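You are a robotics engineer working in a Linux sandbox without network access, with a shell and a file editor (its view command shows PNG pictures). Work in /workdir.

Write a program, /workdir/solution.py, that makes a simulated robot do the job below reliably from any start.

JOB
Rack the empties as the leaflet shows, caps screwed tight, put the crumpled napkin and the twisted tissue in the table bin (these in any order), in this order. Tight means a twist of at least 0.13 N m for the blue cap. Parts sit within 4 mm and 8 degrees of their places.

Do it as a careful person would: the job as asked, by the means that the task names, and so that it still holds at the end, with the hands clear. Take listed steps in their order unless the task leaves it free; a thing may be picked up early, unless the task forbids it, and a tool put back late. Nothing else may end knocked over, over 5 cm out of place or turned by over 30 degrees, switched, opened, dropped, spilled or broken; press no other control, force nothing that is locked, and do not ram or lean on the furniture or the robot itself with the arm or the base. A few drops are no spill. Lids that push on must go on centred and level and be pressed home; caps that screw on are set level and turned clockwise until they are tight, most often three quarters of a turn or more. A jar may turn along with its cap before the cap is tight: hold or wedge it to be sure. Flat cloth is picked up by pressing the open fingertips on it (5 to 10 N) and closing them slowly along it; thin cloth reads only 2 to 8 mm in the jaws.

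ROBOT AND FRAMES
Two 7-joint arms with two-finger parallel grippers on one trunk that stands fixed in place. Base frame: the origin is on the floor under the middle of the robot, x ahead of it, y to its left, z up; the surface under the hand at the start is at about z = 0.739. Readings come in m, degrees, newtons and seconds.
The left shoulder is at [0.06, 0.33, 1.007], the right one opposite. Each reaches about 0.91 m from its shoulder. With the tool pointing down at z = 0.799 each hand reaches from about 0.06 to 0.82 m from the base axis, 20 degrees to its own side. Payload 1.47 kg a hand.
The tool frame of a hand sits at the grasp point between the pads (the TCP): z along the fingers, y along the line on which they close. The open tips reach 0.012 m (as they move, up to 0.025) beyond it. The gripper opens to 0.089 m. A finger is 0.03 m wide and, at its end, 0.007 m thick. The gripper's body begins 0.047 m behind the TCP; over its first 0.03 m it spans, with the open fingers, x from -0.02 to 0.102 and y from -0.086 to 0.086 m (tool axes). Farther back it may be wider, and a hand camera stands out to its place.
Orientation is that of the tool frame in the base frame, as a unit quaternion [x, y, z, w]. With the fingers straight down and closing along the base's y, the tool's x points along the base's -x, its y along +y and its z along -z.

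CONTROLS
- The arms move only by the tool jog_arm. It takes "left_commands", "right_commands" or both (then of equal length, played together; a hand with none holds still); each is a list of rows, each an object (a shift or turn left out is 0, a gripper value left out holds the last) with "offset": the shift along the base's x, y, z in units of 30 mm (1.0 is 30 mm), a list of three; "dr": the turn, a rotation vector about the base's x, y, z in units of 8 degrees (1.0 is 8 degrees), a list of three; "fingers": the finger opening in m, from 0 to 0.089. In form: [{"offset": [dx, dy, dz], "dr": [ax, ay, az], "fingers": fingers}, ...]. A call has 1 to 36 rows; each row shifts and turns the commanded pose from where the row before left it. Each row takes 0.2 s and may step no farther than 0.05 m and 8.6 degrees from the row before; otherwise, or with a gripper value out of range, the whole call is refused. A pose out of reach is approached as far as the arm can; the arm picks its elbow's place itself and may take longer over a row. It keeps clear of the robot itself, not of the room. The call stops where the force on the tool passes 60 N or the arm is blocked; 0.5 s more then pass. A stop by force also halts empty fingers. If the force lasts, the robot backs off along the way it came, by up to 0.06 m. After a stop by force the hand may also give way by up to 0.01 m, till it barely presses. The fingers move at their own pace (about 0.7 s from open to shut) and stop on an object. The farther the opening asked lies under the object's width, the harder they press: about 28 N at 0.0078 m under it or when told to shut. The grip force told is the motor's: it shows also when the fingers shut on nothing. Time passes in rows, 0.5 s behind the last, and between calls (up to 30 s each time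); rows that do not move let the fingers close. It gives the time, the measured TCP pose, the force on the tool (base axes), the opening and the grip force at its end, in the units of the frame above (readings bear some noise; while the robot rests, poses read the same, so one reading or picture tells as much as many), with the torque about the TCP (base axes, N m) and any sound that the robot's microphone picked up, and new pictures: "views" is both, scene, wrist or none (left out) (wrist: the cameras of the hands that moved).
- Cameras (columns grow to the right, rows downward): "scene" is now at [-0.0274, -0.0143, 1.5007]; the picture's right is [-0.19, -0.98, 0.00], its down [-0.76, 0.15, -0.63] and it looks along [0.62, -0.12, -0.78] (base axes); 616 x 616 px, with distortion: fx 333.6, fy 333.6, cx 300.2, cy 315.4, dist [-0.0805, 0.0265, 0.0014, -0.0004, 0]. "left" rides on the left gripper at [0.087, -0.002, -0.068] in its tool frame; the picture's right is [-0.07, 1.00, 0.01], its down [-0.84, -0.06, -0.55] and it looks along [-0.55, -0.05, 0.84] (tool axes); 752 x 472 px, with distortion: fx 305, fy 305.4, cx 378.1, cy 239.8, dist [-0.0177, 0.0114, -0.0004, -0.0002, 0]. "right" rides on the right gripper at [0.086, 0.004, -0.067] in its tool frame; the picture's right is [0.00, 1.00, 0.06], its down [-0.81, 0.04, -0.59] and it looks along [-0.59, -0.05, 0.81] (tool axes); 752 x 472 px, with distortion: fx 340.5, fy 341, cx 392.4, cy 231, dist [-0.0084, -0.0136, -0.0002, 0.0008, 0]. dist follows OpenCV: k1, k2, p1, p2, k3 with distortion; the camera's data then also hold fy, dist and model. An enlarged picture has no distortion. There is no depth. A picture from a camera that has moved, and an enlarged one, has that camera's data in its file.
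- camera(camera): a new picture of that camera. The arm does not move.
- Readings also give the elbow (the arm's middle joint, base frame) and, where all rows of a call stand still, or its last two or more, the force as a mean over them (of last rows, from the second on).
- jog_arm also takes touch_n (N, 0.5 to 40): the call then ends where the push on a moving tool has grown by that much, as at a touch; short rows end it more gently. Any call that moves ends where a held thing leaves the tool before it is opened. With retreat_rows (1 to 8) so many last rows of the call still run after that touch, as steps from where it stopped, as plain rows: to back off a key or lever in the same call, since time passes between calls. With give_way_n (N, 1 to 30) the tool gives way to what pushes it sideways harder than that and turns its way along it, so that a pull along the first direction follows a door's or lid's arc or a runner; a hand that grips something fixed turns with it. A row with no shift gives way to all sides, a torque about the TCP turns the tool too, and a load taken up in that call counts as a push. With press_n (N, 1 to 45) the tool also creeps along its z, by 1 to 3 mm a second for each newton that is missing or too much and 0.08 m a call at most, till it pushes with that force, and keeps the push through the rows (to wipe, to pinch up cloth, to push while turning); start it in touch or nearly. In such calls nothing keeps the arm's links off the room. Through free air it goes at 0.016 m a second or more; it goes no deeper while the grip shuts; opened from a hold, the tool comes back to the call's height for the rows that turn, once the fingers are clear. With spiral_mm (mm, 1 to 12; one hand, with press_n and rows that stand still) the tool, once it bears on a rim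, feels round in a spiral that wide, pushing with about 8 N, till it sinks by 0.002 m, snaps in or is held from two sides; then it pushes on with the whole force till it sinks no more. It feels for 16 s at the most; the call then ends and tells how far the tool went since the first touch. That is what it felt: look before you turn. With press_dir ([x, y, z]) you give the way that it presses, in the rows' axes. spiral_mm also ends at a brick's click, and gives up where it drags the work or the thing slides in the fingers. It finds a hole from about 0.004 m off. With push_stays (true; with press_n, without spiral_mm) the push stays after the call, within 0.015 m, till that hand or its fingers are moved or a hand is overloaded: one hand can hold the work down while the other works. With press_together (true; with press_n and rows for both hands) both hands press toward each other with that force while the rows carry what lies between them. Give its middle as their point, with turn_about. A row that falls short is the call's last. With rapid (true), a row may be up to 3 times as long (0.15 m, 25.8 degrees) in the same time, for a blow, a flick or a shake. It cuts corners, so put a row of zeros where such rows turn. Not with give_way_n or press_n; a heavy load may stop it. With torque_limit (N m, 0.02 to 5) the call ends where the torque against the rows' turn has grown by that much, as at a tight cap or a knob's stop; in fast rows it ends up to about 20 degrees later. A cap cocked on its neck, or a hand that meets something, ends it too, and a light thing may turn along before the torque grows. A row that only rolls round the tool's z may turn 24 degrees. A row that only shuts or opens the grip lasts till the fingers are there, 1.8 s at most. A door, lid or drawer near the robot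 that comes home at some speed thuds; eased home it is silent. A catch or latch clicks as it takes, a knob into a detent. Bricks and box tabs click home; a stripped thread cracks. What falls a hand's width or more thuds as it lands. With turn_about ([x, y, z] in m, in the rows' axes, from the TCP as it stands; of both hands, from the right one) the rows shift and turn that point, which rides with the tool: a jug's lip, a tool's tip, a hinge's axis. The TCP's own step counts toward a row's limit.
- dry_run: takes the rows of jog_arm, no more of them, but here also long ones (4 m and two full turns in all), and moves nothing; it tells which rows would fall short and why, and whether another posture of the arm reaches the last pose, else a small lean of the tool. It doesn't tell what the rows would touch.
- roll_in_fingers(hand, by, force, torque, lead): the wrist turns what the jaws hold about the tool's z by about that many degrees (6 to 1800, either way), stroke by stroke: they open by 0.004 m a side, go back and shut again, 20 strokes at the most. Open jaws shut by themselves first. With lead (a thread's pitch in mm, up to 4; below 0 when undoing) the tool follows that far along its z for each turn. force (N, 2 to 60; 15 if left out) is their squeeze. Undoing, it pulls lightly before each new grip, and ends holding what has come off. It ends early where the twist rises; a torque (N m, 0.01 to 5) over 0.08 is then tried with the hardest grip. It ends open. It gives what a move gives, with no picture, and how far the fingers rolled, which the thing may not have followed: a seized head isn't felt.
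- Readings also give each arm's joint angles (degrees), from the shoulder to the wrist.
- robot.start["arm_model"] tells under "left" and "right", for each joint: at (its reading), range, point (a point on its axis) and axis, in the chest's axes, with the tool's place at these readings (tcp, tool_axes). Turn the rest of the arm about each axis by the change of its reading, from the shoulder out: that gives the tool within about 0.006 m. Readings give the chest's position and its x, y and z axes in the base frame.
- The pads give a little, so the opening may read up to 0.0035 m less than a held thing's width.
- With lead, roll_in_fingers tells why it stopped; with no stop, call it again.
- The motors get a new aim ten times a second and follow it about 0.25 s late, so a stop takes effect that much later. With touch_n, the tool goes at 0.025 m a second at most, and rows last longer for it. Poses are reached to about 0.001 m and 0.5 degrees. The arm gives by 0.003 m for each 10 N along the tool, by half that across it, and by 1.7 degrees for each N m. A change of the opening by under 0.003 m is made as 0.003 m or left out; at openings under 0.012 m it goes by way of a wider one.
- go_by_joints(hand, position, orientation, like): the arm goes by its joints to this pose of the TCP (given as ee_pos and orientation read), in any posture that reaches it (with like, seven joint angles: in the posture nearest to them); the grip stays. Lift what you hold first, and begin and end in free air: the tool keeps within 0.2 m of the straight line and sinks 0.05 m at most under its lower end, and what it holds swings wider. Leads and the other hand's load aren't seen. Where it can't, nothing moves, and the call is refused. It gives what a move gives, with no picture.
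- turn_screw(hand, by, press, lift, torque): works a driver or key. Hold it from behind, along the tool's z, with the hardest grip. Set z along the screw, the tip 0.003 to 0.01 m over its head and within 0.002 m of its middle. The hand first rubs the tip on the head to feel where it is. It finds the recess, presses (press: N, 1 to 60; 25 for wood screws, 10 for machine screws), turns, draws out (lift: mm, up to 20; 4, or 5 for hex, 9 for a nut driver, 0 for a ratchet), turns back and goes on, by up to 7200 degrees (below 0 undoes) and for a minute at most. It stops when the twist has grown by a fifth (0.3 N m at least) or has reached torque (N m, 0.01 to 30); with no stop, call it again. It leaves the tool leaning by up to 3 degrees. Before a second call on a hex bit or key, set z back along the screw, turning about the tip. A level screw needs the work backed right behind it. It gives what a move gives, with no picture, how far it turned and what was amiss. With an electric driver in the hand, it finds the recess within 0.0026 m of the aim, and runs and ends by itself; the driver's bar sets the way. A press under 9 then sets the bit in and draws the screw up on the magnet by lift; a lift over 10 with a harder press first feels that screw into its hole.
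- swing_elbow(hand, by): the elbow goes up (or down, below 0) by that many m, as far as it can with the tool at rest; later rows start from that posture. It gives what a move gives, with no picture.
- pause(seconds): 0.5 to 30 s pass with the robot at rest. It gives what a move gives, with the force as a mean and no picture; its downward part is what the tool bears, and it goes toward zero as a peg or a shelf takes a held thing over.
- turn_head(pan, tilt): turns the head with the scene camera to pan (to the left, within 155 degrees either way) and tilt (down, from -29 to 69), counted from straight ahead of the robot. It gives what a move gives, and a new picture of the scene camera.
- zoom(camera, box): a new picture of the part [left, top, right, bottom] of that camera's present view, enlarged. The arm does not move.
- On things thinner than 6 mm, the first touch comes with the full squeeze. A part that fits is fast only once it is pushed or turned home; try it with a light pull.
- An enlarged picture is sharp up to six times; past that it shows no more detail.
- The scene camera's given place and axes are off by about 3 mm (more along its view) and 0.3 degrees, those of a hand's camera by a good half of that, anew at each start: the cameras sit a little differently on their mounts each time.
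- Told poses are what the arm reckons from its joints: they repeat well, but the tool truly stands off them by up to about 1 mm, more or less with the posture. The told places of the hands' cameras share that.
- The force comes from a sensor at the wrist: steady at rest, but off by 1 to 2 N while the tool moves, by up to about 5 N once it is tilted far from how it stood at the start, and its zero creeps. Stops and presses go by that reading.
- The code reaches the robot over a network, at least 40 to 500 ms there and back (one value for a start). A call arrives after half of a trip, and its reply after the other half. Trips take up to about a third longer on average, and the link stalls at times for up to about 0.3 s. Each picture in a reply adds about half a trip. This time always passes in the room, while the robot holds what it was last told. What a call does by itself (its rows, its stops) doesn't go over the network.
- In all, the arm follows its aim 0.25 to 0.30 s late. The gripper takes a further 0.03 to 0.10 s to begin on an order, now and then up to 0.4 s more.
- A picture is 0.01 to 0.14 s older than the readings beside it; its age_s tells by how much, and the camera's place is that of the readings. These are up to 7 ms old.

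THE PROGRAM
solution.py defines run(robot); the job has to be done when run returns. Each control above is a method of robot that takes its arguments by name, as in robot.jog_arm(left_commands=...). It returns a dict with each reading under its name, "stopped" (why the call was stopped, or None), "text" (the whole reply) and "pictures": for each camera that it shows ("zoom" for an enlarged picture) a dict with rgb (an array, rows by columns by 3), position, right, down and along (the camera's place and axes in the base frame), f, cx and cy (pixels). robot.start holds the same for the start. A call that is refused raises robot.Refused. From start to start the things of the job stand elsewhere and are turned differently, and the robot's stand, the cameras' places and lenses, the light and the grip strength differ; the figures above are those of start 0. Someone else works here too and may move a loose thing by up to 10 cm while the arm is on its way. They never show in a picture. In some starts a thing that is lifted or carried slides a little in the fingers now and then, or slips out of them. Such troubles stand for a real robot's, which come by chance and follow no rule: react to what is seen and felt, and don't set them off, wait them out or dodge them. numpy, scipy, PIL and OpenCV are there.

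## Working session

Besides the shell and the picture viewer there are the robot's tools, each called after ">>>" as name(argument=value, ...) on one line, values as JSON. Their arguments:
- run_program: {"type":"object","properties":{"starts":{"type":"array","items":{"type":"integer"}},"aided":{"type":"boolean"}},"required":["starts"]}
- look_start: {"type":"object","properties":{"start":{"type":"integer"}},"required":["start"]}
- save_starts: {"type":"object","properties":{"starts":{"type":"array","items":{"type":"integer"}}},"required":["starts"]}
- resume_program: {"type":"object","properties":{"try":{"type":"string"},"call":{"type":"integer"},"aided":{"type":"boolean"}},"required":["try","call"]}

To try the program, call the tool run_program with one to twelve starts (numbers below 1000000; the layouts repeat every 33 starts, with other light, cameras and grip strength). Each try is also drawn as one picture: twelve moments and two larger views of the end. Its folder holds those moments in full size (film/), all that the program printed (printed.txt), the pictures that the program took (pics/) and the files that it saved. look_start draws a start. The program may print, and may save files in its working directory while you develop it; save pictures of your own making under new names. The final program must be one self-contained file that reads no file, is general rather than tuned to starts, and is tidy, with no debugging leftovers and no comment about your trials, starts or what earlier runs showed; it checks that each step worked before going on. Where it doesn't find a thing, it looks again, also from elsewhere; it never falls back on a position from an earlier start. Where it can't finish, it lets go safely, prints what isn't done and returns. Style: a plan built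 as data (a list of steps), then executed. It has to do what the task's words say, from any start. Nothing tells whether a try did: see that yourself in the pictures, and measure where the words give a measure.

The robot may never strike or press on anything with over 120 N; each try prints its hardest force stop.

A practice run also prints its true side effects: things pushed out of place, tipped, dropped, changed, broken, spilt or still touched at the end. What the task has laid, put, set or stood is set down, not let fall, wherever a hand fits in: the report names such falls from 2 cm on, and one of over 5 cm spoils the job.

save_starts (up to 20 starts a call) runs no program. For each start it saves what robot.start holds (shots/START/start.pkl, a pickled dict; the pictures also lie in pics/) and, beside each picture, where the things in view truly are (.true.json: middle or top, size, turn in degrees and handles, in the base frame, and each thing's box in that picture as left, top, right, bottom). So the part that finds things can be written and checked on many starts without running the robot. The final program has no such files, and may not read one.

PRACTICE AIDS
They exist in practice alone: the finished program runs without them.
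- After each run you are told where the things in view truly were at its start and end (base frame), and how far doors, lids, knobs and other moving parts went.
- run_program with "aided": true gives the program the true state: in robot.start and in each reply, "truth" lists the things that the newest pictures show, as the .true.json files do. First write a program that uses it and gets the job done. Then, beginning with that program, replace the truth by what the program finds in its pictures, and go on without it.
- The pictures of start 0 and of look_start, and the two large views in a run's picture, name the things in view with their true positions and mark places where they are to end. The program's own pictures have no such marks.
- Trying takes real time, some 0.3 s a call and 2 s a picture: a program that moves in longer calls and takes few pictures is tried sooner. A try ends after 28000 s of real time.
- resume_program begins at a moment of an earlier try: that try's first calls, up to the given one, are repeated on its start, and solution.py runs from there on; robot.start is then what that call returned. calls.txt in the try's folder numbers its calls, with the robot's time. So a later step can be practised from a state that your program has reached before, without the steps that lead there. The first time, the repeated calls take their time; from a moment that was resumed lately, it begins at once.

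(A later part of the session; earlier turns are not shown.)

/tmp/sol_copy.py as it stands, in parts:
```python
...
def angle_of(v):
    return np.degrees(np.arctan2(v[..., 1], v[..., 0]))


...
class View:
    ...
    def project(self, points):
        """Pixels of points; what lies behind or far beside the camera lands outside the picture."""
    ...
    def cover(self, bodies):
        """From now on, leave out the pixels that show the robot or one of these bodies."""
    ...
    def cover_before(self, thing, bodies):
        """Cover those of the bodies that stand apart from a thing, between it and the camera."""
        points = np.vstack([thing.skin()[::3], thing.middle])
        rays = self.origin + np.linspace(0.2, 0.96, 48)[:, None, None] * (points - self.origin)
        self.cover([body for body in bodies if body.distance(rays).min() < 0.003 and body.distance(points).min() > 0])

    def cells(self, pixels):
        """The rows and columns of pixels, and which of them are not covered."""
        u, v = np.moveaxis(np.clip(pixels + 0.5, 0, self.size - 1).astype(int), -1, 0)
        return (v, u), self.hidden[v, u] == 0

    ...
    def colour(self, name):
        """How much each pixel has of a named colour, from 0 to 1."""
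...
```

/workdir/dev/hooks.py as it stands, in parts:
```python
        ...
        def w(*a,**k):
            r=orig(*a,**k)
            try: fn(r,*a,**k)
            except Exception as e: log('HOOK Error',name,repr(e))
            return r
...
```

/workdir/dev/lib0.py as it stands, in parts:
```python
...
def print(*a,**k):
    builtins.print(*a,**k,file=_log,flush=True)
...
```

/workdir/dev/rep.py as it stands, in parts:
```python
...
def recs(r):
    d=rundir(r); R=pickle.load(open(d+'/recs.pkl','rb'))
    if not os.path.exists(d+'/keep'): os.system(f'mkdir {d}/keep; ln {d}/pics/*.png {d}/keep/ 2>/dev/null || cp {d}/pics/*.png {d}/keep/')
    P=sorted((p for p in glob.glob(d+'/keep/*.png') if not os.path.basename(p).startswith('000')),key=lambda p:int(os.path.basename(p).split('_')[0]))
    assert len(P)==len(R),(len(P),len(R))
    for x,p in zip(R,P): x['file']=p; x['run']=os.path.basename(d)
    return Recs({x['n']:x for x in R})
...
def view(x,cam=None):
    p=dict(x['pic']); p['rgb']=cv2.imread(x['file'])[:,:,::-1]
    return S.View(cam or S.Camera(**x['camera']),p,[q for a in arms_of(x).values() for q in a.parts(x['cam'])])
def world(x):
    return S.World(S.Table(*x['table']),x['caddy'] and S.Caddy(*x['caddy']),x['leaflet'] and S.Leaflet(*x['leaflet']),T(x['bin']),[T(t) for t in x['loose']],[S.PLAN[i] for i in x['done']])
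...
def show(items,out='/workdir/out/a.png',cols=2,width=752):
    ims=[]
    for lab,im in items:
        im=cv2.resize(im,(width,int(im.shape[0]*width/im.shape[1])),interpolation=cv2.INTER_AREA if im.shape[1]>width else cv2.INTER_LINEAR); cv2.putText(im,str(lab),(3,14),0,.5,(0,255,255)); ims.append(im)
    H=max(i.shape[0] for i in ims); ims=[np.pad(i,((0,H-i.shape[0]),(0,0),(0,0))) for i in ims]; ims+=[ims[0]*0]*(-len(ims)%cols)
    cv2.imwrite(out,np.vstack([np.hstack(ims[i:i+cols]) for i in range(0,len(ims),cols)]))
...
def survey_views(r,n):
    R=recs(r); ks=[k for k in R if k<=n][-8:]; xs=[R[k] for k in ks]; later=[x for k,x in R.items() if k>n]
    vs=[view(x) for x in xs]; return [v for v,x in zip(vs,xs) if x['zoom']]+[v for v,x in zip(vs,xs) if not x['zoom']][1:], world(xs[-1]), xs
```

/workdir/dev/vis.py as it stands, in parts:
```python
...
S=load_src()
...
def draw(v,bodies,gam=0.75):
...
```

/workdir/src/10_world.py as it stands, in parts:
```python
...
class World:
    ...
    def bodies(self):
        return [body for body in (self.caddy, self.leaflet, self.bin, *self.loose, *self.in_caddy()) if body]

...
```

>>> run_program(starts=[22,25,55,88], aided=true)

```text
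start 22: the program ran to its end; ended at 1112 s after 676 calls; force stops 0; side effects: none; picture: runs/077_start22/film.png
truly, at the start (base frame, m): drained bottle middle [0.612, -0.398, 0.822], turned -34.0 degrees; drained bottle middle [0.491, -0.524, 0.758], turned 153.0 degrees; drained can middle [0.677, -0.517, 0.802], turned -121.0 degrees; used tumbler middle [0.489, 0.014, 0.777], turned 20.0 degrees; used tumbler middle [0.605, -0.709, 0.777], turned 110.0 degrees; paper cup middle [0.659, 0.222, 0.769], turned 116.0 degrees; blue cap middle [0.463, -0.17, 0.738], turned -145.0 degrees; blue cap middle [0.476, -0.052, 0.738], turned 37.0 degrees; crumpled napkin middle [0.544, 0.213, 0.744]; table bin top [0.868, 0.052, 0.737], turned -18.0 degrees; twisted tissue middle [0.551, 0.089, 0.742]; clearing caddy middle [0.641, -0.205, 0.752], turned -100.0 degrees; leaflet middle [0.866, -0.278, 0.866], turned -97.0 degrees
truly, at the end (base frame, m): drained bottle middle [0.707, -0.118, 0.828], turned -25.0 degrees; drained bottle middle [0.689, -0.212, 0.828], turned 158.0 degrees; drained can middle [0.671, -0.307, 0.808], turned -81.0 degrees; used tumbler middle [0.619, -0.102, 0.784], turned 9.0 degrees; used tumbler middle [0.602, -0.198, 0.784], turned 169.0 degrees; paper cup middle [0.585, -0.292, 0.775], turned -86.0 degrees; blue cap middle [0.707, -0.118, 0.915], turned 102.0 degrees; blue cap middle [0.689, -0.212, 0.915], turned -65.0 degrees; crumpled napkin middle [0.855, 0.039, 0.749]; twisted tissue middle [0.888, 0.066, 0.747]

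start 25: the program ran to its end; ended at 1160 s after 810 calls; force stops 0; side effects: none; picture: runs/077_start25/film.png
truly, at the start (base frame, m): drained bottle middle [0.753, -0.117, 0.826], turned 72.0 degrees; drained bottle middle [0.638, -0.232, 0.762], turned -166.0 degrees; drained can middle [0.79, -0.216, 0.806], turned -106.0 degrees; used tumbler middle [0.531, 0.02, 0.782], turned -143.0 degrees; used tumbler middle [0.698, -0.413, 0.782], turned 76.0 degrees; paper cup middle [0.465, 0.58, 0.774], turned 86.0 degrees; blue cap middle [0.517, -0.052, 0.744], turned 64.0 degrees; blue cap middle [0.436, 0.178, 0.744], turned -116.0 degrees; crumpled napkin middle [0.441, 0.416, 0.749]; twisted tissue middle [0.494, 0.303, 0.747]; table bin middle [0.601, 0.346, 0.804], turned -57.0 degrees
truly, at the end (base frame, m): drained bottle middle [0.732, 0.18, 0.832], turned 30.0 degrees; drained bottle middle [0.735, 0.085, 0.832], turned -55.0 degrees; drained can middle [0.737, -0.01, 0.812], turned -87.0 degrees; used tumbler middle [0.645, 0.176, 0.788], turned -152.0 degrees; used tumbler middle [0.648, 0.083, 0.788], turned 125.0 degrees; paper cup middle [0.648, -0.012, 0.78], turned 10.0 degrees; blue cap middle [0.735, 0.085, 0.917], turned -82.0 degrees; blue cap middle [0.732, 0.18, 0.917], turned 163.0 degrees; crumpled napkin middle [0.579, 0.336, 0.757]; table bin top [0.601, 0.346, 0.742], turned -57.0 degrees; twisted tissue middle [0.494, 0.303, 0.747]
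Not done: throw away paper; look it over

start 55: the program ran to its end; ended at 860 s after 487 calls; force stops 0; side effects: none; picture: runs/077_start55/film.png
truly, at the start (base frame, m): drained bottle middle [0.612, -0.398, 0.822], turned -34.0 degrees; drained bottle middle [0.491, -0.524, 0.758], turned 153.0 degrees; drained can middle [0.677, -0.517, 0.802], turned -121.0 degrees; used tumbler middle [0.489, 0.014, 0.777], turned 20.0 degrees; used tumbler middle [0.605, -0.709, 0.777], turned 110.0 degrees; paper cup middle [0.659, 0.222, 0.769], turned 116.0 degrees; blue cap middle [0.463, -0.17, 0.738], turned -145.0 degrees; blue cap middle [0.476, -0.052, 0.738], turned 37.0 degrees; crumpled napkin middle [0.544, 0.213, 0.744]; twisted tissue middle [0.551, 0.089, 0.742]; clearing caddy middle [0.641, -0.205, 0.752], turned -100.0 degrees
truly, at the end (base frame, m): drained bottle middle [0.706, -0.118, 0.828], turned -48.0 degrees; drained bottle middle [0.689, -0.212, 0.828], turned -157.0 degrees; drained can middle [0.672, -0.308, 0.808], turned -79.0 degrees; used tumbler middle [0.619, -0.103, 0.784], turned 10.0 degrees; used tumbler middle [0.602, -0.197, 0.784], turned 169.0 degrees; paper cup middle [0.584, -0.293, 0.775], turned 85.0 degrees; blue cap middle [0.706, -0.118, 0.915], turned 80.0 degrees; blue cap middle [0.689, -0.212, 0.915], turned -147.0 degrees; crumpled napkin middle [0.845, 0.034, 0.75]; twisted tissue middle [0.889, 0.067, 0.747]

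start 88: the program ran to its end; ended at 1169 s after 652 calls; force stops 0; side effects: none; picture: runs/077_start88/film.png
truly, at the start (base frame, m): drained bottle middle [0.612, -0.398, 0.822], turned -34.0 degrees; drained bottle middle [0.491, -0.524, 0.758], turned 153.0 degrees; drained can middle [0.677, -0.517, 0.802], turned -121.0 degrees; used tumbler middle [0.489, 0.014, 0.777], turned 20.0 degrees; used tumbler middle [0.605, -0.709, 0.777], turned 110.0 degrees; paper cup middle [0.659, 0.222, 0.769], turned 116.0 degrees; blue cap middle [0.463, -0.17, 0.738], turned -145.0 degrees; blue cap middle [0.476, -0.052, 0.738], turned 37.0 degrees; crumpled napkin middle [0.544, 0.213, 0.744]; table bin top [0.868, 0.052, 0.737], turned -18.0 degrees; twisted tissue middle [0.551, 0.089, 0.742]; clearing caddy middle [0.641, -0.205, 0.752], turned -100.0 degrees
truly, at the end (base frame, m): drained bottle middle [0.706, -0.118, 0.828], turned -30.0 degrees; drained bottle middle [0.689, -0.213, 0.828], turned 168.0 degrees; drained can middle [0.671, -0.308, 0.808], turned -81.0 degrees; used tumbler middle [0.619, -0.103, 0.784], turned 10.0 degrees; used tumbler middle [0.601, -0.198, 0.784], turned 169.0 degrees; paper cup middle [0.585, -0.292, 0.775], turned 80.0 degrees; blue cap middle [0.706, -0.118, 0.915], turned 107.0 degrees; blue cap middle [0.689, -0.213, 0.915], turned -111.0 degrees; crumpled napkin middle [0.853, 0.035, 0.754]; twisted tissue middle [0.89, 0.059, 0.747]
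```

```bash
cd /workdir && dev/sum 077 | sed -E 's/ g[0-9.]+//g; s/ m-0\.[0-9]+//g; s/ t[0-9]+!//g' | cut -c1-400; cat dev/rep.py; cat dev/hooks.py
```

```text
077_start22 |botr8 |botr-65 |botr0 |capr8 |capr16 q[222]cap.33 
   [222] >> screw on cap (back middle): the cap is not where it was
    |capr24 q[259]cap.15 
   [259] >> screw on cap (back middle): the cap is not where it was
    |capr8 |canr0 |glar8 |glar16 |cupl32 L[464]e4f10 L[472]e4f1 d32.0 L[475]e5f0 L[477]e5f0 d32.1 d31.7 d30.7 d30.5 d30.9 d29.3 d29.6 L[499]e8f1 L[501]e8f1 d30.7 d30.7 d29.4 d29.5 d29.7 d28.3 d28.6 d29.0 d26.7 d28.0 d29.0 d26.2 d27.1 d26.4 d28.3 L[546]e12f0 
   [547] >> rack cup (front right): it does not go all the way down
    L[548]e12f1 L[552]e11f0 |cupr-10 d1.9 |papl0 |papl0 q[648]bin.51 real 1143 cpu 140 clock 1110.0 MB 714
077_start25 
   [19] >> get bearings: not all things are to be seen
    |botr40 q[118]bottle.54 |botl-55 
   [148] >> rack bottle (back middle): the bottle has slipped out of the hand
    |botl-65 L[204]e3f10 |botl16 d-1.6 |capl8 |capl24 |canr16 |glal16 |glar16 |cupl8 |papl0 |papl-10 
   [541] >> throw away paper: the paper is not where it was
    
   [570] >> throw away paper: not all things are to be seen
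    |papl8 
   [628] >> throw away paper: the paper is not where it was
    
   [655] >> throw away paper: not all things are to be seen
    |papl8 
   [715] >> throw away paper: the paper is not where it was
    
   [743] >> throw away paper: not all things are to be seen
    
   [796] >> throw away paper: not all things are to be seen
    
   [810] >> Not done: throw away paper; look it over
    real 1080 cpu 102 clock 1160.0 MB 459
077_start55 d15.9 |botr8 |botr-65 |botr0 |capr8 |capr16 q[228]cap.00 
   [228] >> screw on cap (back middle): the cap is not where it was
    |capr24 |canr0 |glar8 |glar16 |cupl32 |papl0 d1.6 |papl0 real 870 cpu 97 clock 857.7 MB 540
077_start88 |botr8 |botr-65 |botr0 |capr8 |capr16 q[211]cap.37 |canr0 |glar8 |glar16 |cupl32 L[352]e2f10 L[360]e4f1 d29.5 L[365]e4f1 L[367]e4f1 d29.1 d29.5 d27.2 d27.9 d28.7 d27.0 d27.3 L[389]e8f6 L[391]e8f0 d33.4 d33.4 d32.6 d31.9 d32.7 d31.1 d31.9 d31.9 d30.1 d30.9 d30.8 d28.7 d29.2 d28.8 d29.5 L[438]e10f0 
   [439] >> rack cup (front right): it does not go all the way down
    L[440]e10f0 L[444]e9f0 |cupr-10 L[487]e41f11 
   [495] >> rack cup (front right): stopped in row 1 (right hand): the held thing left the tool; the commanded po
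    |cupr16 |papl0 |papl0 d1.9 q[638]bin.55 real 1139 cpu 100 clock 1164.9 MB 484
from vis import *
import pickle,glob,os
from dataclasses import replace
from hooks import NAMES,mm,ps
def rundir(r): return sorted(glob.glob(f'/workdir/runs/{r}*'),key=len)[0]
class Recs(dict):
    def __missing__(s,n): return s[max(k for k in s if k<=n)]
import functools
@functools.lru_cache(None)
def recs(r):
    d=rundir(r); R=pickle.load(open(d+'/recs.pkl','rb'))
    if not os.path.exists(d+'/keep'): os.system(f'mkdir {d}/keep; ln {d}/pics/*.png {d}/keep/ 2>/dev/null || cp {d}/pics/*.png {d}/keep/')
    P=sorted((p for p in glob.glob(d+'/keep/*.png') if not os.path.basename(p).startswith('000')),key=lambda p:int(os.path.basename(p).split('_')[0]))
    assert len(P)==len(R),(len(P),len(R))
    for x,p in zip(R,P): x['file']=p; x['run']=os.path.basename(d)
    return Recs({x['n']:x for x in R})
T=lambda t:t and S.Thing(S.KINDS[t[0]],*t[1:])
def arms_of(x):
    link=type('L',(),{})(); link.readings=x['readings']
    return {h:S.Arm(link,h) for h in S.SIDES}
def view(x,cam=None):
    p=dict(x['pic']); p['rgb']=cv2.imread(x['file'])[:,:,::-1]
    return S.View(cam or S.Camera(**x['camera']),p,[q for a in arms_of(x).values() for q in a.parts(x['cam'])])
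def world(x):
    return S.World(S.Table(*x['table']),x['caddy'] and S.Caddy(*x['caddy']),x['leaflet'] and S.Leaflet(*x['leaflet']),T(x['bin']),[T(t) for t in x['loose']],[S.PLAN[i] for i in x['done']])
def true_thing(x,name,near,s=None):
    c=[t for t in x['truth'] or [] if t['name'] in NAMES[name] and 'centre' in t]
    t=min(c,key=lambda t:np.linalg.norm(np.array(t['centre'])-near),default=None)
    if not t or np.linalg.norm(np.array(t['centre'])-near)>.04: return None
    th=S.Thing(S.KINDS[name],np.zeros(3),S.UP,np.full(2,s or x['caddy'][2])); th.foot=np.array(t['centre'])-th.middle; th.t=t
    return th
def show(items,out='/workdir/out/a.png',cols=2,width=752):
    ims=[]
    for lab,im in items:
        im=cv2.resize(im,(width,int(im.shape[0]*width/im.shape[1])),interpolation=cv2.INTER_AREA if im.shape[1]>width else cv2.INTER_LINEAR); cv2.putText(im,str(lab),(3,14),0,.5,(0,255,255)); ims.append(im)
    H=max(i.shape[0] for i in ims); ims=[np.pad(i,((0,H-i.shape[0]),(0,0),(0,0))) for i in ims]; ims+=[ims[0]*0]*(-len(ims)%cols)
    cv2.imwrite(out,np.vstack([np.hstack(ims[i:i+cols]) for i in range(0,len(ims),cols)]))
def crop(v,bodies,size=480,gam=.7,pad=25,dots=True):
    px=np.clip(np.vstack([v.project(b.skin()) for b in bodies]),0,v.size); c=(px.min(0)+px.max(0))/2; h=(px.max(0)-px.min(0)).max()/2+pad; k=size/2/h
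    im=(255*(np.clip(np.exp(v.log)-6,0,255)/255)**gam).astype(np.uint8)[:,:,::-1].copy()
    im=cv2.warpAffine(im,np.array([[k,0,size/2-k*c[0]],[0,k,size/2-k*c[1]]]),(size,size),flags=cv2.INTER_CUBIC)
    for b,col in zip(bodies,((0,255,0),(255,0,255),(0,255,255))):
        if not dots: break
        if getattr(b,'kind',None) and not b.kind.rings: cv2.polylines(im,[cv2.convexHull(((v.project(b.skin())-c)*k+size/2).astype(np.int32))],True,col,1); continue
        p,n,sh,_=v.trace(b,0)
        for q in p[sh]: cv2.circle(im,tuple(np.round((q-c)*k+size/2).astype(int).tolist()),1,col,-1)
    return im
if __name__=='__main__':
    R=recs(sys.argv[1]); items=[]
    for n in sys.argv[2:]:
        x=R[int(n)]; v=view(x); w=world(x); a=arms_of(x)
        items.append((n,draw(v,w.bodies()+[S.carried(T(l),*a[h].frame) for h,l in x['loads'].items() if l])))
    show(items,cols=2 if len(items)<5 else 3,width=752 if len(items)<5 else 600)
def survey_views(r,n):
    R=recs(r); ks=[k for k in R if k<=n][-8:]; xs=[R[k] for k in ks]; later=[x for k,x in R.items() if k>n]
    vs=[view(x) for x in xs]; return [v for v,x in zip(vs,xs) if x['zoom']]+[v for v,x in zip(vs,xs) if not x['zoom']][1:], world(xs[-1]), xs
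import numpy as np, pickle, time, builtins, traceback, copy, os
from scipy.spatial.transform import Rotation
NAMES={'bottle':'drained bottle','can':'drained can','glass':'used tumbler','cup':'paper cup','cap':'blue cap','bin':'table bin','paper':('crumpled napkin','twisted tissue'),'caddy':'clearing caddy'}
def mm(v): return '['+' '.join(f'{x*1000:.1f}' for x in v)+']'
def ps(p): return '('+' '.join(f'{x:.3f}' for x in p[:3])+''.join(f' {x:.0f}' for x in p[3:])+')'
def install(G):
    f=open('log.txt','w'); fc=open('moves.txt','w'); st={'n':0,'truth':[],'last':{}, 'job':None,'pics':0,'t0':time.time()}; recs=[]
    def log(*a):
        for o in (f,fc): builtins.print(f'[{st["n"]}]',*a,file=o,flush=True)
    def pr(*a):
        log('>>',*a)
        if a[0]=='Not done:': builtins.print(a[0],a[1][:40])
    G['print']=pr
    def truth(name,p):
        c=[t for t in st['truth'] if t['name'] in NAMES[name] and 'centre' in t]
        return min(c,key=lambda t:np.linalg.norm(np.array(t['centre'])-p),default=None)
    def err(th):
        if th is None: return 'None'
        t=truth(th.kind.name,th.middle)
        if not t: return 'at'+ps(th.middle)
        return 'err'+mm(th.middle-t['centre'])+(f' tilt {t.get("tilt")}/{np.degrees(np.arccos(np.clip(th.axis[2],-1,1))):.1f}' if t.get('tilt') is not None else '')
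    def cerr(c):
        t=truth('caddy',c.place)
        return ('err'+mm(c.point([0,0,.02])-t['centre'])+f' yaw {G["wrap"](c.yaw-90-t["yaw"]):.1f} s {c.scale:.3f}/{max(t["size"])/.27:.3f}') if t else ps(c.place)+f' {c.yaw:.1f} {c.scale:.3f}'
    def after(owner,name,fn):
        orig=owner[name] if isinstance(owner,dict) else getattr(owner,name)
        def w(*a,**k):
            r=orig(*a,**k)
            try: fn(r,*a,**k)
            except Exception as e: log('HOOK Error',name,repr(e))
            return r
        owner.__setitem__(name,w) if isinstance(owner,dict) else setattr(owner,name,w)
    def call(r,link,control,**k):
        st['n']+=1
        if r.get('truth') and r.get('pictures'):
            st['truth']=r['truth']
            for t in r['truth']:
                if 'centre' not in t: continue
                c=np.array(t['centre']); seen=st.setdefault('seen',{}).setdefault(t['name'],[]); d=min((np.linalg.norm(c-o) for o in seen),default=0)
                if d>.008 and st['job'].world.done and not any(a.grasp and np.linalg.norm(a.pose[:3]-c)<.13 and t['name'] in NAMES[a.load.kind.name] for a in st['job'].arms.values()): log('  !!NEW',t['name'],ps(c),t.get('tilt'),f'{d*1000:.0f}')
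                if d>.001 or not seen: seen.append(c)
        if control in('camera','zoom'):
            st['pics']+=1; builtins.print(f'[{st["n"]}]',control,k,file=fc,flush=True)
            pic=dict(next(iter(r['pictures'].values()))); pic.pop('rgb'); j=st['job']
            w=j.world; T=lambda t:t and (t.kind.name,t.foot.copy(),t.axis.copy(),t.scale.copy()); F=lambda c:c and (c.place.copy(),c.yaw,c.scale)
            recs.append(dict(n=st['n'],cam=k['camera'],zoom=control=='zoom',pic=pic,truth=r.get('truth'),readings={a:b for a,b in link.readings.items() if a.startswith(('left','right'))},
              camera=copy.deepcopy(j.cameras[k['camera']].__dict__),table=w.table and copy.deepcopy((w.table.centre,w.table.yaw,w.table.half)),caddy=F(w.caddy),leaflet=F(w.leaflet),bin=T(w.bin),loose=[T(t) for t in w.loose],done=[G['PLAN'].index(s) for s in w.done],loads={h:T(a.load) for h,a in j.arms.items()}))
            return
        h=st['h']=k.get('hand') or ('left' if 'left_commands' in k else 'right' if 'right_commands' in k else st.get('h','left')); a=st['job'].arms[h]
        rows=k.get(h+'_commands',[]); opt={x:(np.round(y,4).tolist()) for x,y in k.items() if x in('touch_n','press_n','torque_limit','spiral_mm')}
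        extra=[l for l in r['text'].split('\n') if not l.startswith(('left_','right_','clock','chest','head')) and 'joints allow' not in l and l!=r['stopped'] and control!='swing_elbow']
        builtins.print(f'[{st["n"]}] {r["clock"]}',h[0],control if control!='jog_arm' else f'{len(rows)}r',opt or '',ps(a.pose),'F',r[h+'_ft_force'],'T',r[h+'_torque'],'w',r[h+'_grip_width'],r[h+'_finger_force'],'q',np.round(r[h+'_joint angles']).astype(int).tolist(),(r['stopped'] or '')[:90],' | '.join(extra)[:300],file=fc,flush=True)
        if st['job'].world.table: st['wall']=min(st.get('wall',1),float(st['job'].world.table.distance(a.read('elbow'))))
        if extra: builtins.print(f'[{st["n"]}] TEXT',' | '.join(extra)[:200],file=f,flush=True)
    after(G['Link'],'call',call)
    def tag(what):
        if recs: recs[-1].setdefault('tags',[]).append(what)
    def fn(r,views,thing,spread):
        if len(views)==1: log('  near','neck' if thing.kind is G['NECK'] else thing.kind.name,f'q={r[1]:.2f}',err(r[0]),'moved',mm((r[0].middle-thing.middle)[:2]))
    after(G,'find_near',fn)
    after(G,'find_close',lambda r,view,thing,spread,*a:tag(('spot',thing.kind.name,thing.middle.copy(),spread)) if thing in st['job'].world.loose+[st['job'].world.bin] else None)
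    def fl(r,view,load,place,axes):
        b=G['carried'](r,place,axes); log('  load',load.kind.name,f'q={G["edge_share"]([view],b,.0005)[0]:.2f}',err(b),'dfoot',mm(r.foot-load.foot)); tag(('load',))
    after(G,'find_load',fl)
    after(G,'follow_caddy',lambda r,views,c,*a:(log('  caddy',f'q={r[1]:.2f}',cerr(r[0])),tag(('caddy',))))
    after(G,'search',lambda r,v,w,name:log('  search',name,r and ps(r.middle),'lying' if r and r.toppled else '',f'{G["match"](v,r):.2f}' if r and name!='paper' else '') if w.done or r is None else None)
    def mu(r,view,cap):
        sp=cap.radius(0)*G['bearing'](G['ALL_ROUND']); rim,ins=(view.log[...,1][view.cells(view.project(cap.at(cap.height)+np.multiply.outer(p,sp)))[0]] for p in ((0.85,0.93),(0.6,0.7)))
        log('  mouth',r,f'{np.percentile(rim.max(0)-ins.mean(0),30):.2f}',err(cap))
    after(G,'is_mouth_up',mu)
    J=G['Job']
    def sv(r,j,*a,**k):
        st['truth']=[t for x in recs[-8:] for t in (x['truth'] or [])]
        es=[(np.linalg.norm((t.middle-truth(t.kind.name,t.middle)['centre'])[:2]),t.kind.name) for t in j.world.loose+[j.world.bin] if t and truth(t.kind.name,t.middle)]
        log('  survey',k or '','missing',dict(j.world.missing()),' '.join(f'{n[:3]}{e*1000:.0f}' for e,n in es)); tag(('survey',))
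    after(J,'survey',sv)
    def lvl():
        z=[t['foot_top_z'][0] for x in recs[:9] for t in (x['truth'] or []) if t['name'] in('blue cap','drained can','used tumbler','paper cup') and 'foot_top_z' in t]
        return np.mean(z) if z else 0
    after(J,'touch_table',lambda r,j:log('  level',f'{j.world.level:.4f} true {lvl():.4f}'))
    after(J,'true_up_cameras',lambda r,j:log('  trued',cerr(j.world.caddy),*(n+mm(c.mount) for n,c in j.cameras.items())))
    after(G,'next_transfer',lambda r,*a:log('  transfer',r and f'{r.side} {r.thing.kind.name} tilt {r.grasp.tilt} pick{ps(r.pick)} -> {type(r.landing).__name__}{ps(r.landing.foot)}'))
    def sits(r,j,step,view):
        log('  sits',bool(r),'model',err(j.world.racked(step))); tag(('sits',G['PLAN'].index(step)))
    after(J,'sits',sits)
    A=G['Arm']
    after(A,'feel_down',lambda r,a,p,force,step:log(f'  down short {r*1000:.1f}') if step<0.002 or abs(r)>0.0015 else None)
    after(A,'twist',lambda r,a,c,ang,press,tq:log(f'  twist {r[0]:.0f}/{ang:.0f} press {press:.0f} stop {r[1]} z {a.pose[2]:.4f} F',a.read('ft_force'),'Tz',a.read('torque')[2]))
    after(A,'grip',lambda r,a,w:log(f'  grip {w*1000:.1f} -> {a.opening*1000:.1f} {a.read("finger_force")}N') if a.way_out and not a.grasp and w<a.way_out[0]-0.004 else None)
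    init=J.__init__
    def ji(s,robot): init(s,robot); st['job']=s
    J.__init__=ji
    orig=G['run']
    def run(robot):
        try: orig(robot)
        except Exception as e: log(traceback.format_exc()); builtins.print('CRASHED',repr(e))
        finally:
            log('END elbow-wall',round(st.get('wall',1),3),'pics',st['pics'],'real',round(time.time()-st['t0']),'cpu',round(time.process_time()),'clock',st['job'].link.readings.get('clock'),'MB',__import__('resource').getrusage(0).ru_maxrss//1024); pickle.dump(recs,open('recs.pkl','wb'))
    return run
```

View /workdir/runs/077_start25/film.png

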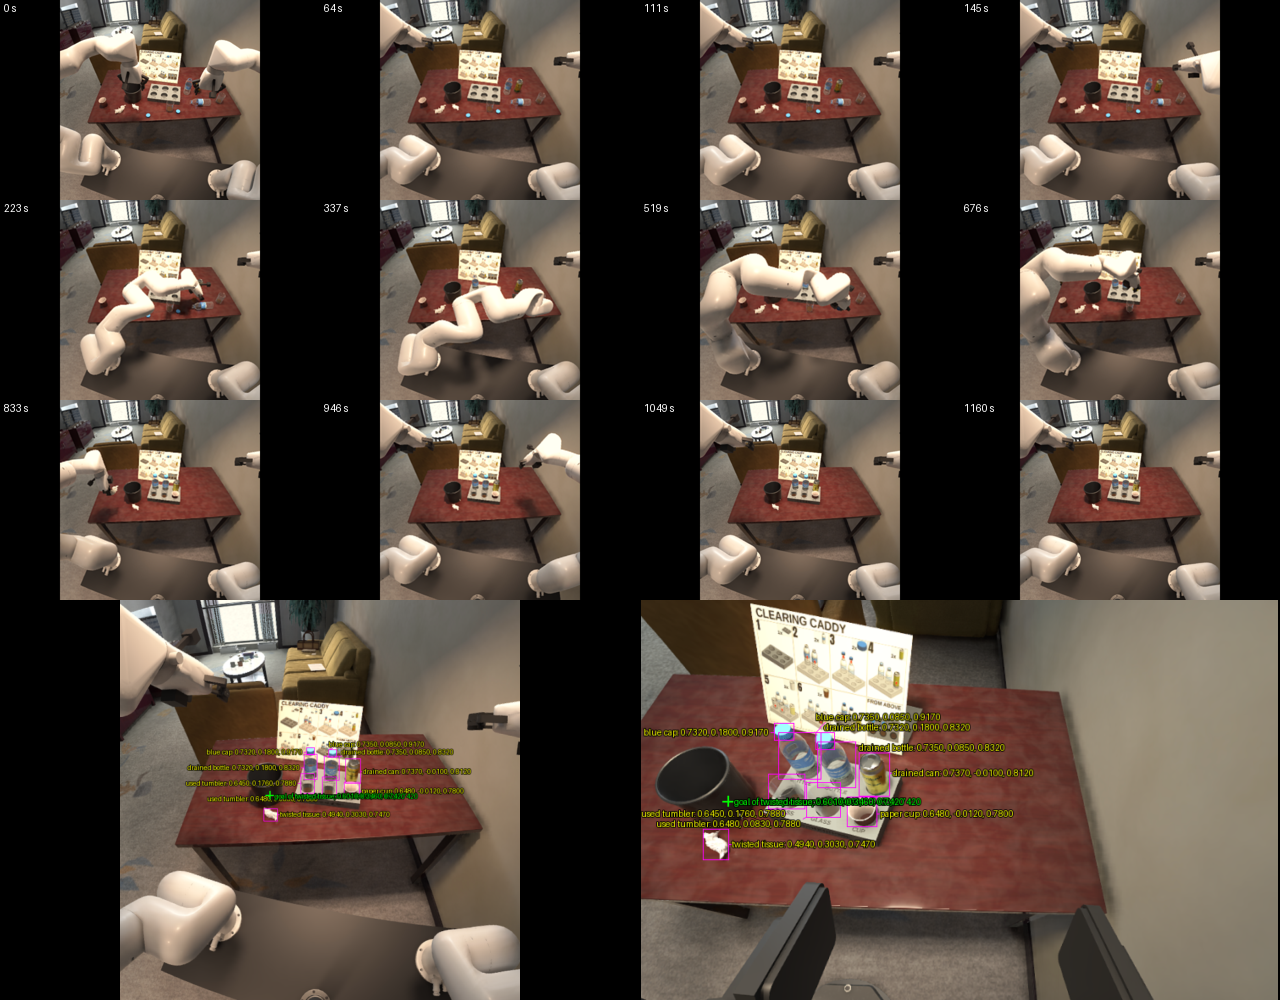

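```bash
cd /workdir; grep -E "paper|survey" runs/077_start25/log.txt | cut -c1-200; cd dev; python3 - <<'EOF'
from rep import *
R=recs('077_start25'); print([ (k,R[k]['cam'][0],int(R[k]['zoom'])) for k in R if 535<k<660])
items=[]
for n in (541,628,715):
    x=R[n]; v=view(x); w=world(x); print(n,[(t.middle,t.scale,S.angle_of(t.axis)) for t in w.loose])
    items.append((n,draw(v,w.bodies())))
x=R[541]; v=view(x); w=world(x); v.cover_before(w.loose[0],w.bodies())
items.append(('other',(np.dstack([v.colour('other')*(1-v.hidden),v.colour('other'),v.colour('other')])*255).astype(np.uint8)))
show(items,width=640)
EOF
```

```text
[19]   search paper None  
[19]   survey  missing {'paper': 1} cup1 can1 bot2 bot0 pap5 cap1 cap1 gla1 gla2
[41]   survey {'thorough': False} missing {} cup0 can1 bot2 bot0 pap30 cap1 cap1 gla1 gla2 pap40
[91]   survey  missing {} cup2 can1 bot2 bot1 pap14 cap1 cap1 gla1 gla3 pap26
[179]   search paper (0.471 0.401 0.750)  
[179]   survey {'thorough': False} missing {} cup2 can1 pap29 cap1 cap1 gla1 gla3 bot2 pap34
[507]   !!NEW paper cup (0.648 -0.012 0.780) 0 60
[507]   transfer left paper tilt 0.0 pick(0.418 0.433 0.763 105 0) -> Drop(0.602 0.347 0.735)
[534] >> Done: throw away paper
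[534]   transfer left paper tilt -10.0 pick(0.467 0.402 0.765 158 -10) -> Drop(0.601 0.346 0.735)
[541] >> throw away paper: the paper is not where it was
[570]   search paper None  
[570]   survey {'thorough': False} missing {'paper': 1} 
[570] >> throw away paper: not all things are to be seen
[622]   search paper (0.503 0.321 0.750)  
[622]   survey {'thorough': True} missing {} pap20
[622]   transfer left paper tilt 8.0 pick(0.499 0.321 0.765 10 8) -> Drop(0.601 0.347 0.735)
[628] >> throw away paper: the paper is not where it was
[655]   search paper None  
[655]   survey {'thorough': False} missing {'paper': 1} 
[655] >> throw away paper: not all things are to be seen
[709]   search paper (0.504 0.322 0.750)  
[709]   survey {'thorough': True} missing {} pap22
[709]   transfer left paper tilt 8.0 pick(0.501 0.321 0.765 9 8) -> Drop(0.601 0.347 0.735)
[715] >> throw away paper: the paper is not where it was
[743]   search paper None  
[743]   survey {'thorough': False} missing {'paper': 1} 
[743] >> throw away paper: not all things are to be seen
[796]   search paper None  
[796]   survey {'thorough': True} missing {'paper': 1} 
[796] >> throw away paper: not all things are to be seen
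[810] >> Not done: throw away paper; look it over
[(541, 'l', 0), (563, 's', 0), (564, 's', 1), (565, 's', 1), (566, 's', 1), (567, 'l', 0), (568, 'l', 1), (569, 'r', 0), (570, 'r', 1), (588, 'l', 0), (591, 'l', 0), (594, 'l', 0), (597, 'l', 0), (602, 'r', 0), (605, 'r', 0), (608, 'r', 0), (611, 'r', 0), (615, 's', 0), (616, 's', 1), (617, 's', 1), (618, 's', 1), (619, 'l', 0), (620, 'l', 1), (621, 'r', 0), (622, 'r', 1), (628, 'l', 0), (648, 's', 0), (649, 's', 1), (650, 's', 1), (651, 's', 1), (652, 'l', 0), (653, 'l', 1), (654, 'r', 0), (655, 'r', 1)]
541 [(array([0.4713, 0.4008, 0.7505]), array([0.0523, 0.014 ]), np.float64(2.018470202195006))]
628 [(array([0.503 , 0.3214, 0.7505]), array([0.0333, 0.014 ]), np.float64(-2.1709354259952467))]
715 [(array([0.5044, 0.3219, 0.7505]), array([0.0351, 0.014 ]), np.float64(-3.3937326409372557))]
```

View /workdir/out/a.png

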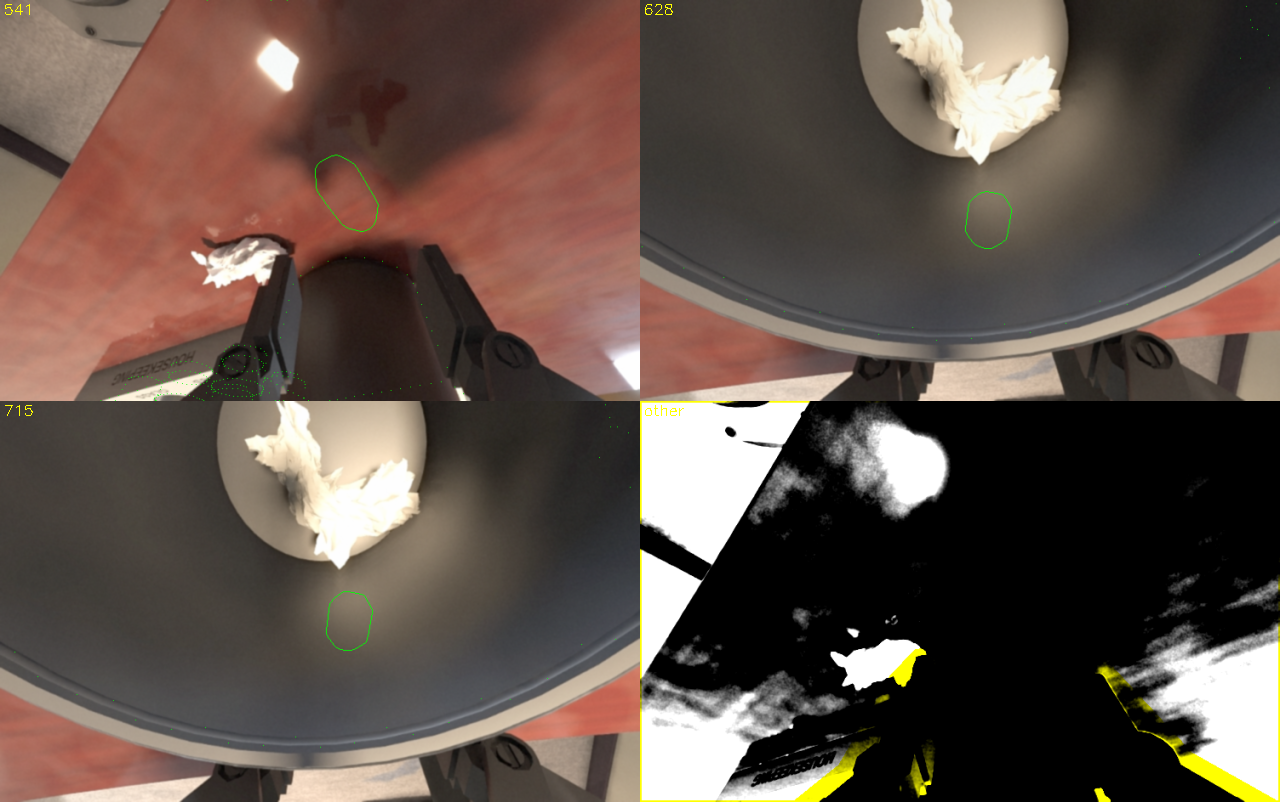

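```bash
cd /workdir/dev; cat t_paper.py; python3 - <<'EOF'
from rep import *
vs,w,xs=survey_views('077_start25',91)
items=[]
c=np.array([.47,.36,w.level+.012]); st=np.arange(-.11,.11,.001)
P=c+st[::-1,None,None]*np.array([1,0,0])+st[None,::-1,None]*np.array([0,1,0])
rows=[[],[]]
for v in vs:
    v.cover([w.bin,w.caddy]); cells,sh=v.cells(v.project(P))
    if sh.mean()<.1: continue
    im=np.clip(np.exp(v.log)-6,0,255).astype(np.uint8)[:,:,::-1][cells]*sh[...,None]
    rows[0].append(im); rows[1].append((np.dstack([v.colour('crumpled')[cells]]*3)*255*sh[...,None]).astype(np.uint8))
cv2.imwrite('/workdir/out/a.png',np.vstack([np.hstack(r) for r in rows]))
EOF
ls -d /workdir/runs/*/recs.pkl | wc -l;  ls -d /workdir/runs/*/keep | wc -l; for d in /workdir/runs/0[67]*; do [ -f $d/recs.pkl ] && echo -n "$(basename $d):$(ls $d/pics $d/keep 2>/dev/null| wc -l) "; done
```

```text
from rep import *
from t_plan import world as W
items=[]
def test(tag,use,w,T):
    w.loose=[t for t in w.loose if t.kind.name not in('paper','cap','glass')]; o=tag
    for _ in range(3):
        p=S.search(use,w,'paper')
        if not p: o+=' -'; break
        e,x=min([(np.hypot(*(p.middle[:2]-x['centre'][:2])),x) for x in T if x['name'] in NAMES['paper'] and 'centre' in x],key=lambda p:p[0]); o+=f' {x["name"][:2]} {e*1000:.0f} {p.scale[0]*1000:.0f}x{p.scale[1]*2000:.0f}'; w.loose.append(p)
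    print(o,end=' | ')
for L in range(20):
    r=data.load(L); C,V=views(r); w=W(L); full=[V[0],V[4],V[6]]
    for v in full:
        v.camera.wood=S.wood_tint(v,w.table.grid(.02)); v.camera.white=np.median(v.tint[v.cells(v.project(w.caddy.point(w.caddy.patches()[0])))[0]],axis=0)
    test(f'{L}',V[1:],w,r['T'])
for r in sys.argv[1:]:
    n=[k for k,x in recs(r).items() if ('survey',) in [t[:1] for t in x.get('tags',[])]][1]
    vs,w,xs=survey_views(r,n); test(r,vs,w,[t for x in xs for t in x['truth'] or []])
89
37
063_start34:363 063_start52:627 063_start66:390 063_start68:239 063_start71:273 063_start73:297 067_start34:197 067_start52:177 067_start68:219 067_start74:270 067_start75:270 067_start76:306 069_start77:601 069_start78:615 069_start79:1119 069_start80:601 070_start77:181 070_start78:209 070_start79:177 070_start80:177 070_start81:197 070_start82:199 071_start104:353 071_start105:197 071_start106:179 071_start83:189 071_start84:195 071_start85:177 072_start105:109 072_start34:95 072_start52:95 072_start68:95 072_start78:103 072_start84:119 073_start107:197 073_start108:201 073_start109:189 073_start110:183 073_start111:189 073_start112:281 074_start111:251 074_start113:175 074_start114:197 074_start115:179 074_start116:187 074_start117:205 077_start22:269 077_start25:510 077_start55:197 077_start88:255 
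```

View /workdir/out/a.png

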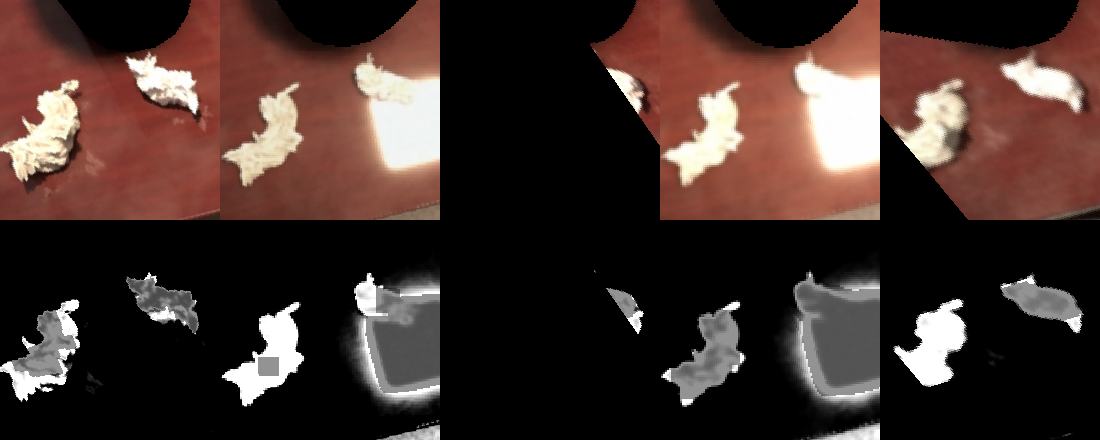

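```bash
cd /workdir/dev; python3 - <<'EOF'
from rep import *
for d in sorted(glob.glob('/workdir/runs/07[0-47]*')):
    r=os.path.basename(d)
    n=[k for k,x in recs(r).items() if ('survey',) in [t[:1] for t in x.get('tags',[])]][1]
    vs,w,xs=survey_views(r,n); o=r[2:].replace('_start',':')
    for x in (xs[1],xs[5],xs[7]):
        im=cv2.imread(x['file'])[:,:,::-1].reshape(-1,3); top=im[np.argsort(-im.astype(int).sum(1))[:300]]
        o+=f" | {np.median(top,0).astype(int)} w{x['camera']['white']@[-1,1]:+.2f}"
    print(o)
EOF
```

```text
0:77 | [253 226 197] w-0.18 | [255 252 249] w-0.10 | [216 205 197] w-0.21
0:78 | [235 217 225] w-0.02 | [255 255 255] w-0.07 | [244 252 255] w-0.05
0:79 | [255 254 244] w-0.08 | [255 255 248] w-0.08 | [255 255 255] w-0.16
0:80 | [240 242 242] w-0.19 | [255 236 203] w-0.20 | [255 255 252] w-0.22
0:81 | [198 203 209] w+0.05 | [252 255 255] w+0.09 | [255 255 255] w-0.02
0:82 | [250 240 223] w-0.08 | [255 254 255] w-0.12 | [255 255 248] w-0.07
1:104 | [194 193 206] w-0.07 | [255 236 226] w-0.05 | [255 254 253] w-0.19
1:105 | [255 255 254] w-0.15 | [250 234 225] w-0.22 | [252 253 248] w-0.13
1:106 | [234 243 217] w-0.19 | [255 255 252] w-0.24 | [255 255 255] w-0.18
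1:83 | [245 239 241] w-0.07 | [250 240 233] w-0.02 | [247 240 235] w+0.01
1:84 | [253 234 219] w-0.14 | [255 253 237] w-0.13 | [244 244 237] w-0.11
1:85 | [212 198 197] w-0.10 | [214 224 239] w-0.13 | [235 239 249] w-0.16
2:105 | [255 255 254] w-0.15 | [251 234 225] w-0.22 | [251 253 249] w-0.13
2:34 | [255 237 236] w-0.10 | [246 248 255] w+0.01 | [239 237 243] w-0.02
2:52 | [246 255 255] w-0.07 | [255 255 255] w-0.14 | [251 253 255] w-0.18
2:68 | [232 249 253] w+0.10 | [255 255 255] w+0.02 | [255 255 255] w+0.08
2:78 | [236 217 225] w-0.02 | [255 255 255] w-0.08 | [242 249 255] w-0.05
2:84 | [253 235 217] w-0.14 | [255 255 252] w-0.13 | [235 236 228] w-0.11
3:107 | [248 225 180] w-0.34 | [255 255 249] w-0.24 | [248 253 237] w-0.28
3:108 | [235 227 218] w-0.13 | [250 252 253] w-0.06 | [232 225 215] w-0.16
3:109 | [255 253 246] w-0.12 | [255 255 255] w+0.00 | [242 233 225] w-0.05
3:110 | [255 255 253] w+0.06 | [244 252 249] w-0.07 | [255 255 255] w-0.05
3:111 | [230 217 222] w-0.07 | [255 255 255] w+0.01 | [253 247 245] w-0.08
3:112 | [255 255 255] w-0.02 | [252 254 239] w+0.00 | [255 255 255] w-0.12
4:111 | [229 216 220] w-0.07 | [255 255 255] w+0.00 | [253 247 245] w-0.07
4:113 | [221 233 225] w-0.13 | [255 255 235] w-0.17 | [239 254 237] w-0.25
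4:114 | [230 241 252] w-0.06 | [244 240 239] w-0.12 | [255 255 255] w-0.08
4:115 | [226 210 204] w-0.13 | [255 255 255] w-0.10 | [255 255 255] w-0.07
4:116 | [223 226 193] w-0.31 | [245 241 226] w-0.22 | [255 255 255] w-0.24
4:117 | [255 240 228] w-0.09 | [255 249 244] w+0.10 | [255 255 255] w-0.03
7:22 | [255 255 252] w+0.04 | [244 246 239] w-0.01 | [255 255 251] w+0.08
7:25 | [255 255 255] w-0.20 | [255 255 255] w-0.18 | [255 255 255] w-0.12
7:55 | [255 255 255] w-0.05 | [255 255 255] w-0.13 | [255 255 255] w-0.09
7:88 | [255 255 248] w-0.21 | [255 255 252] w-0.19 | [255 255 255] w-0.04
```

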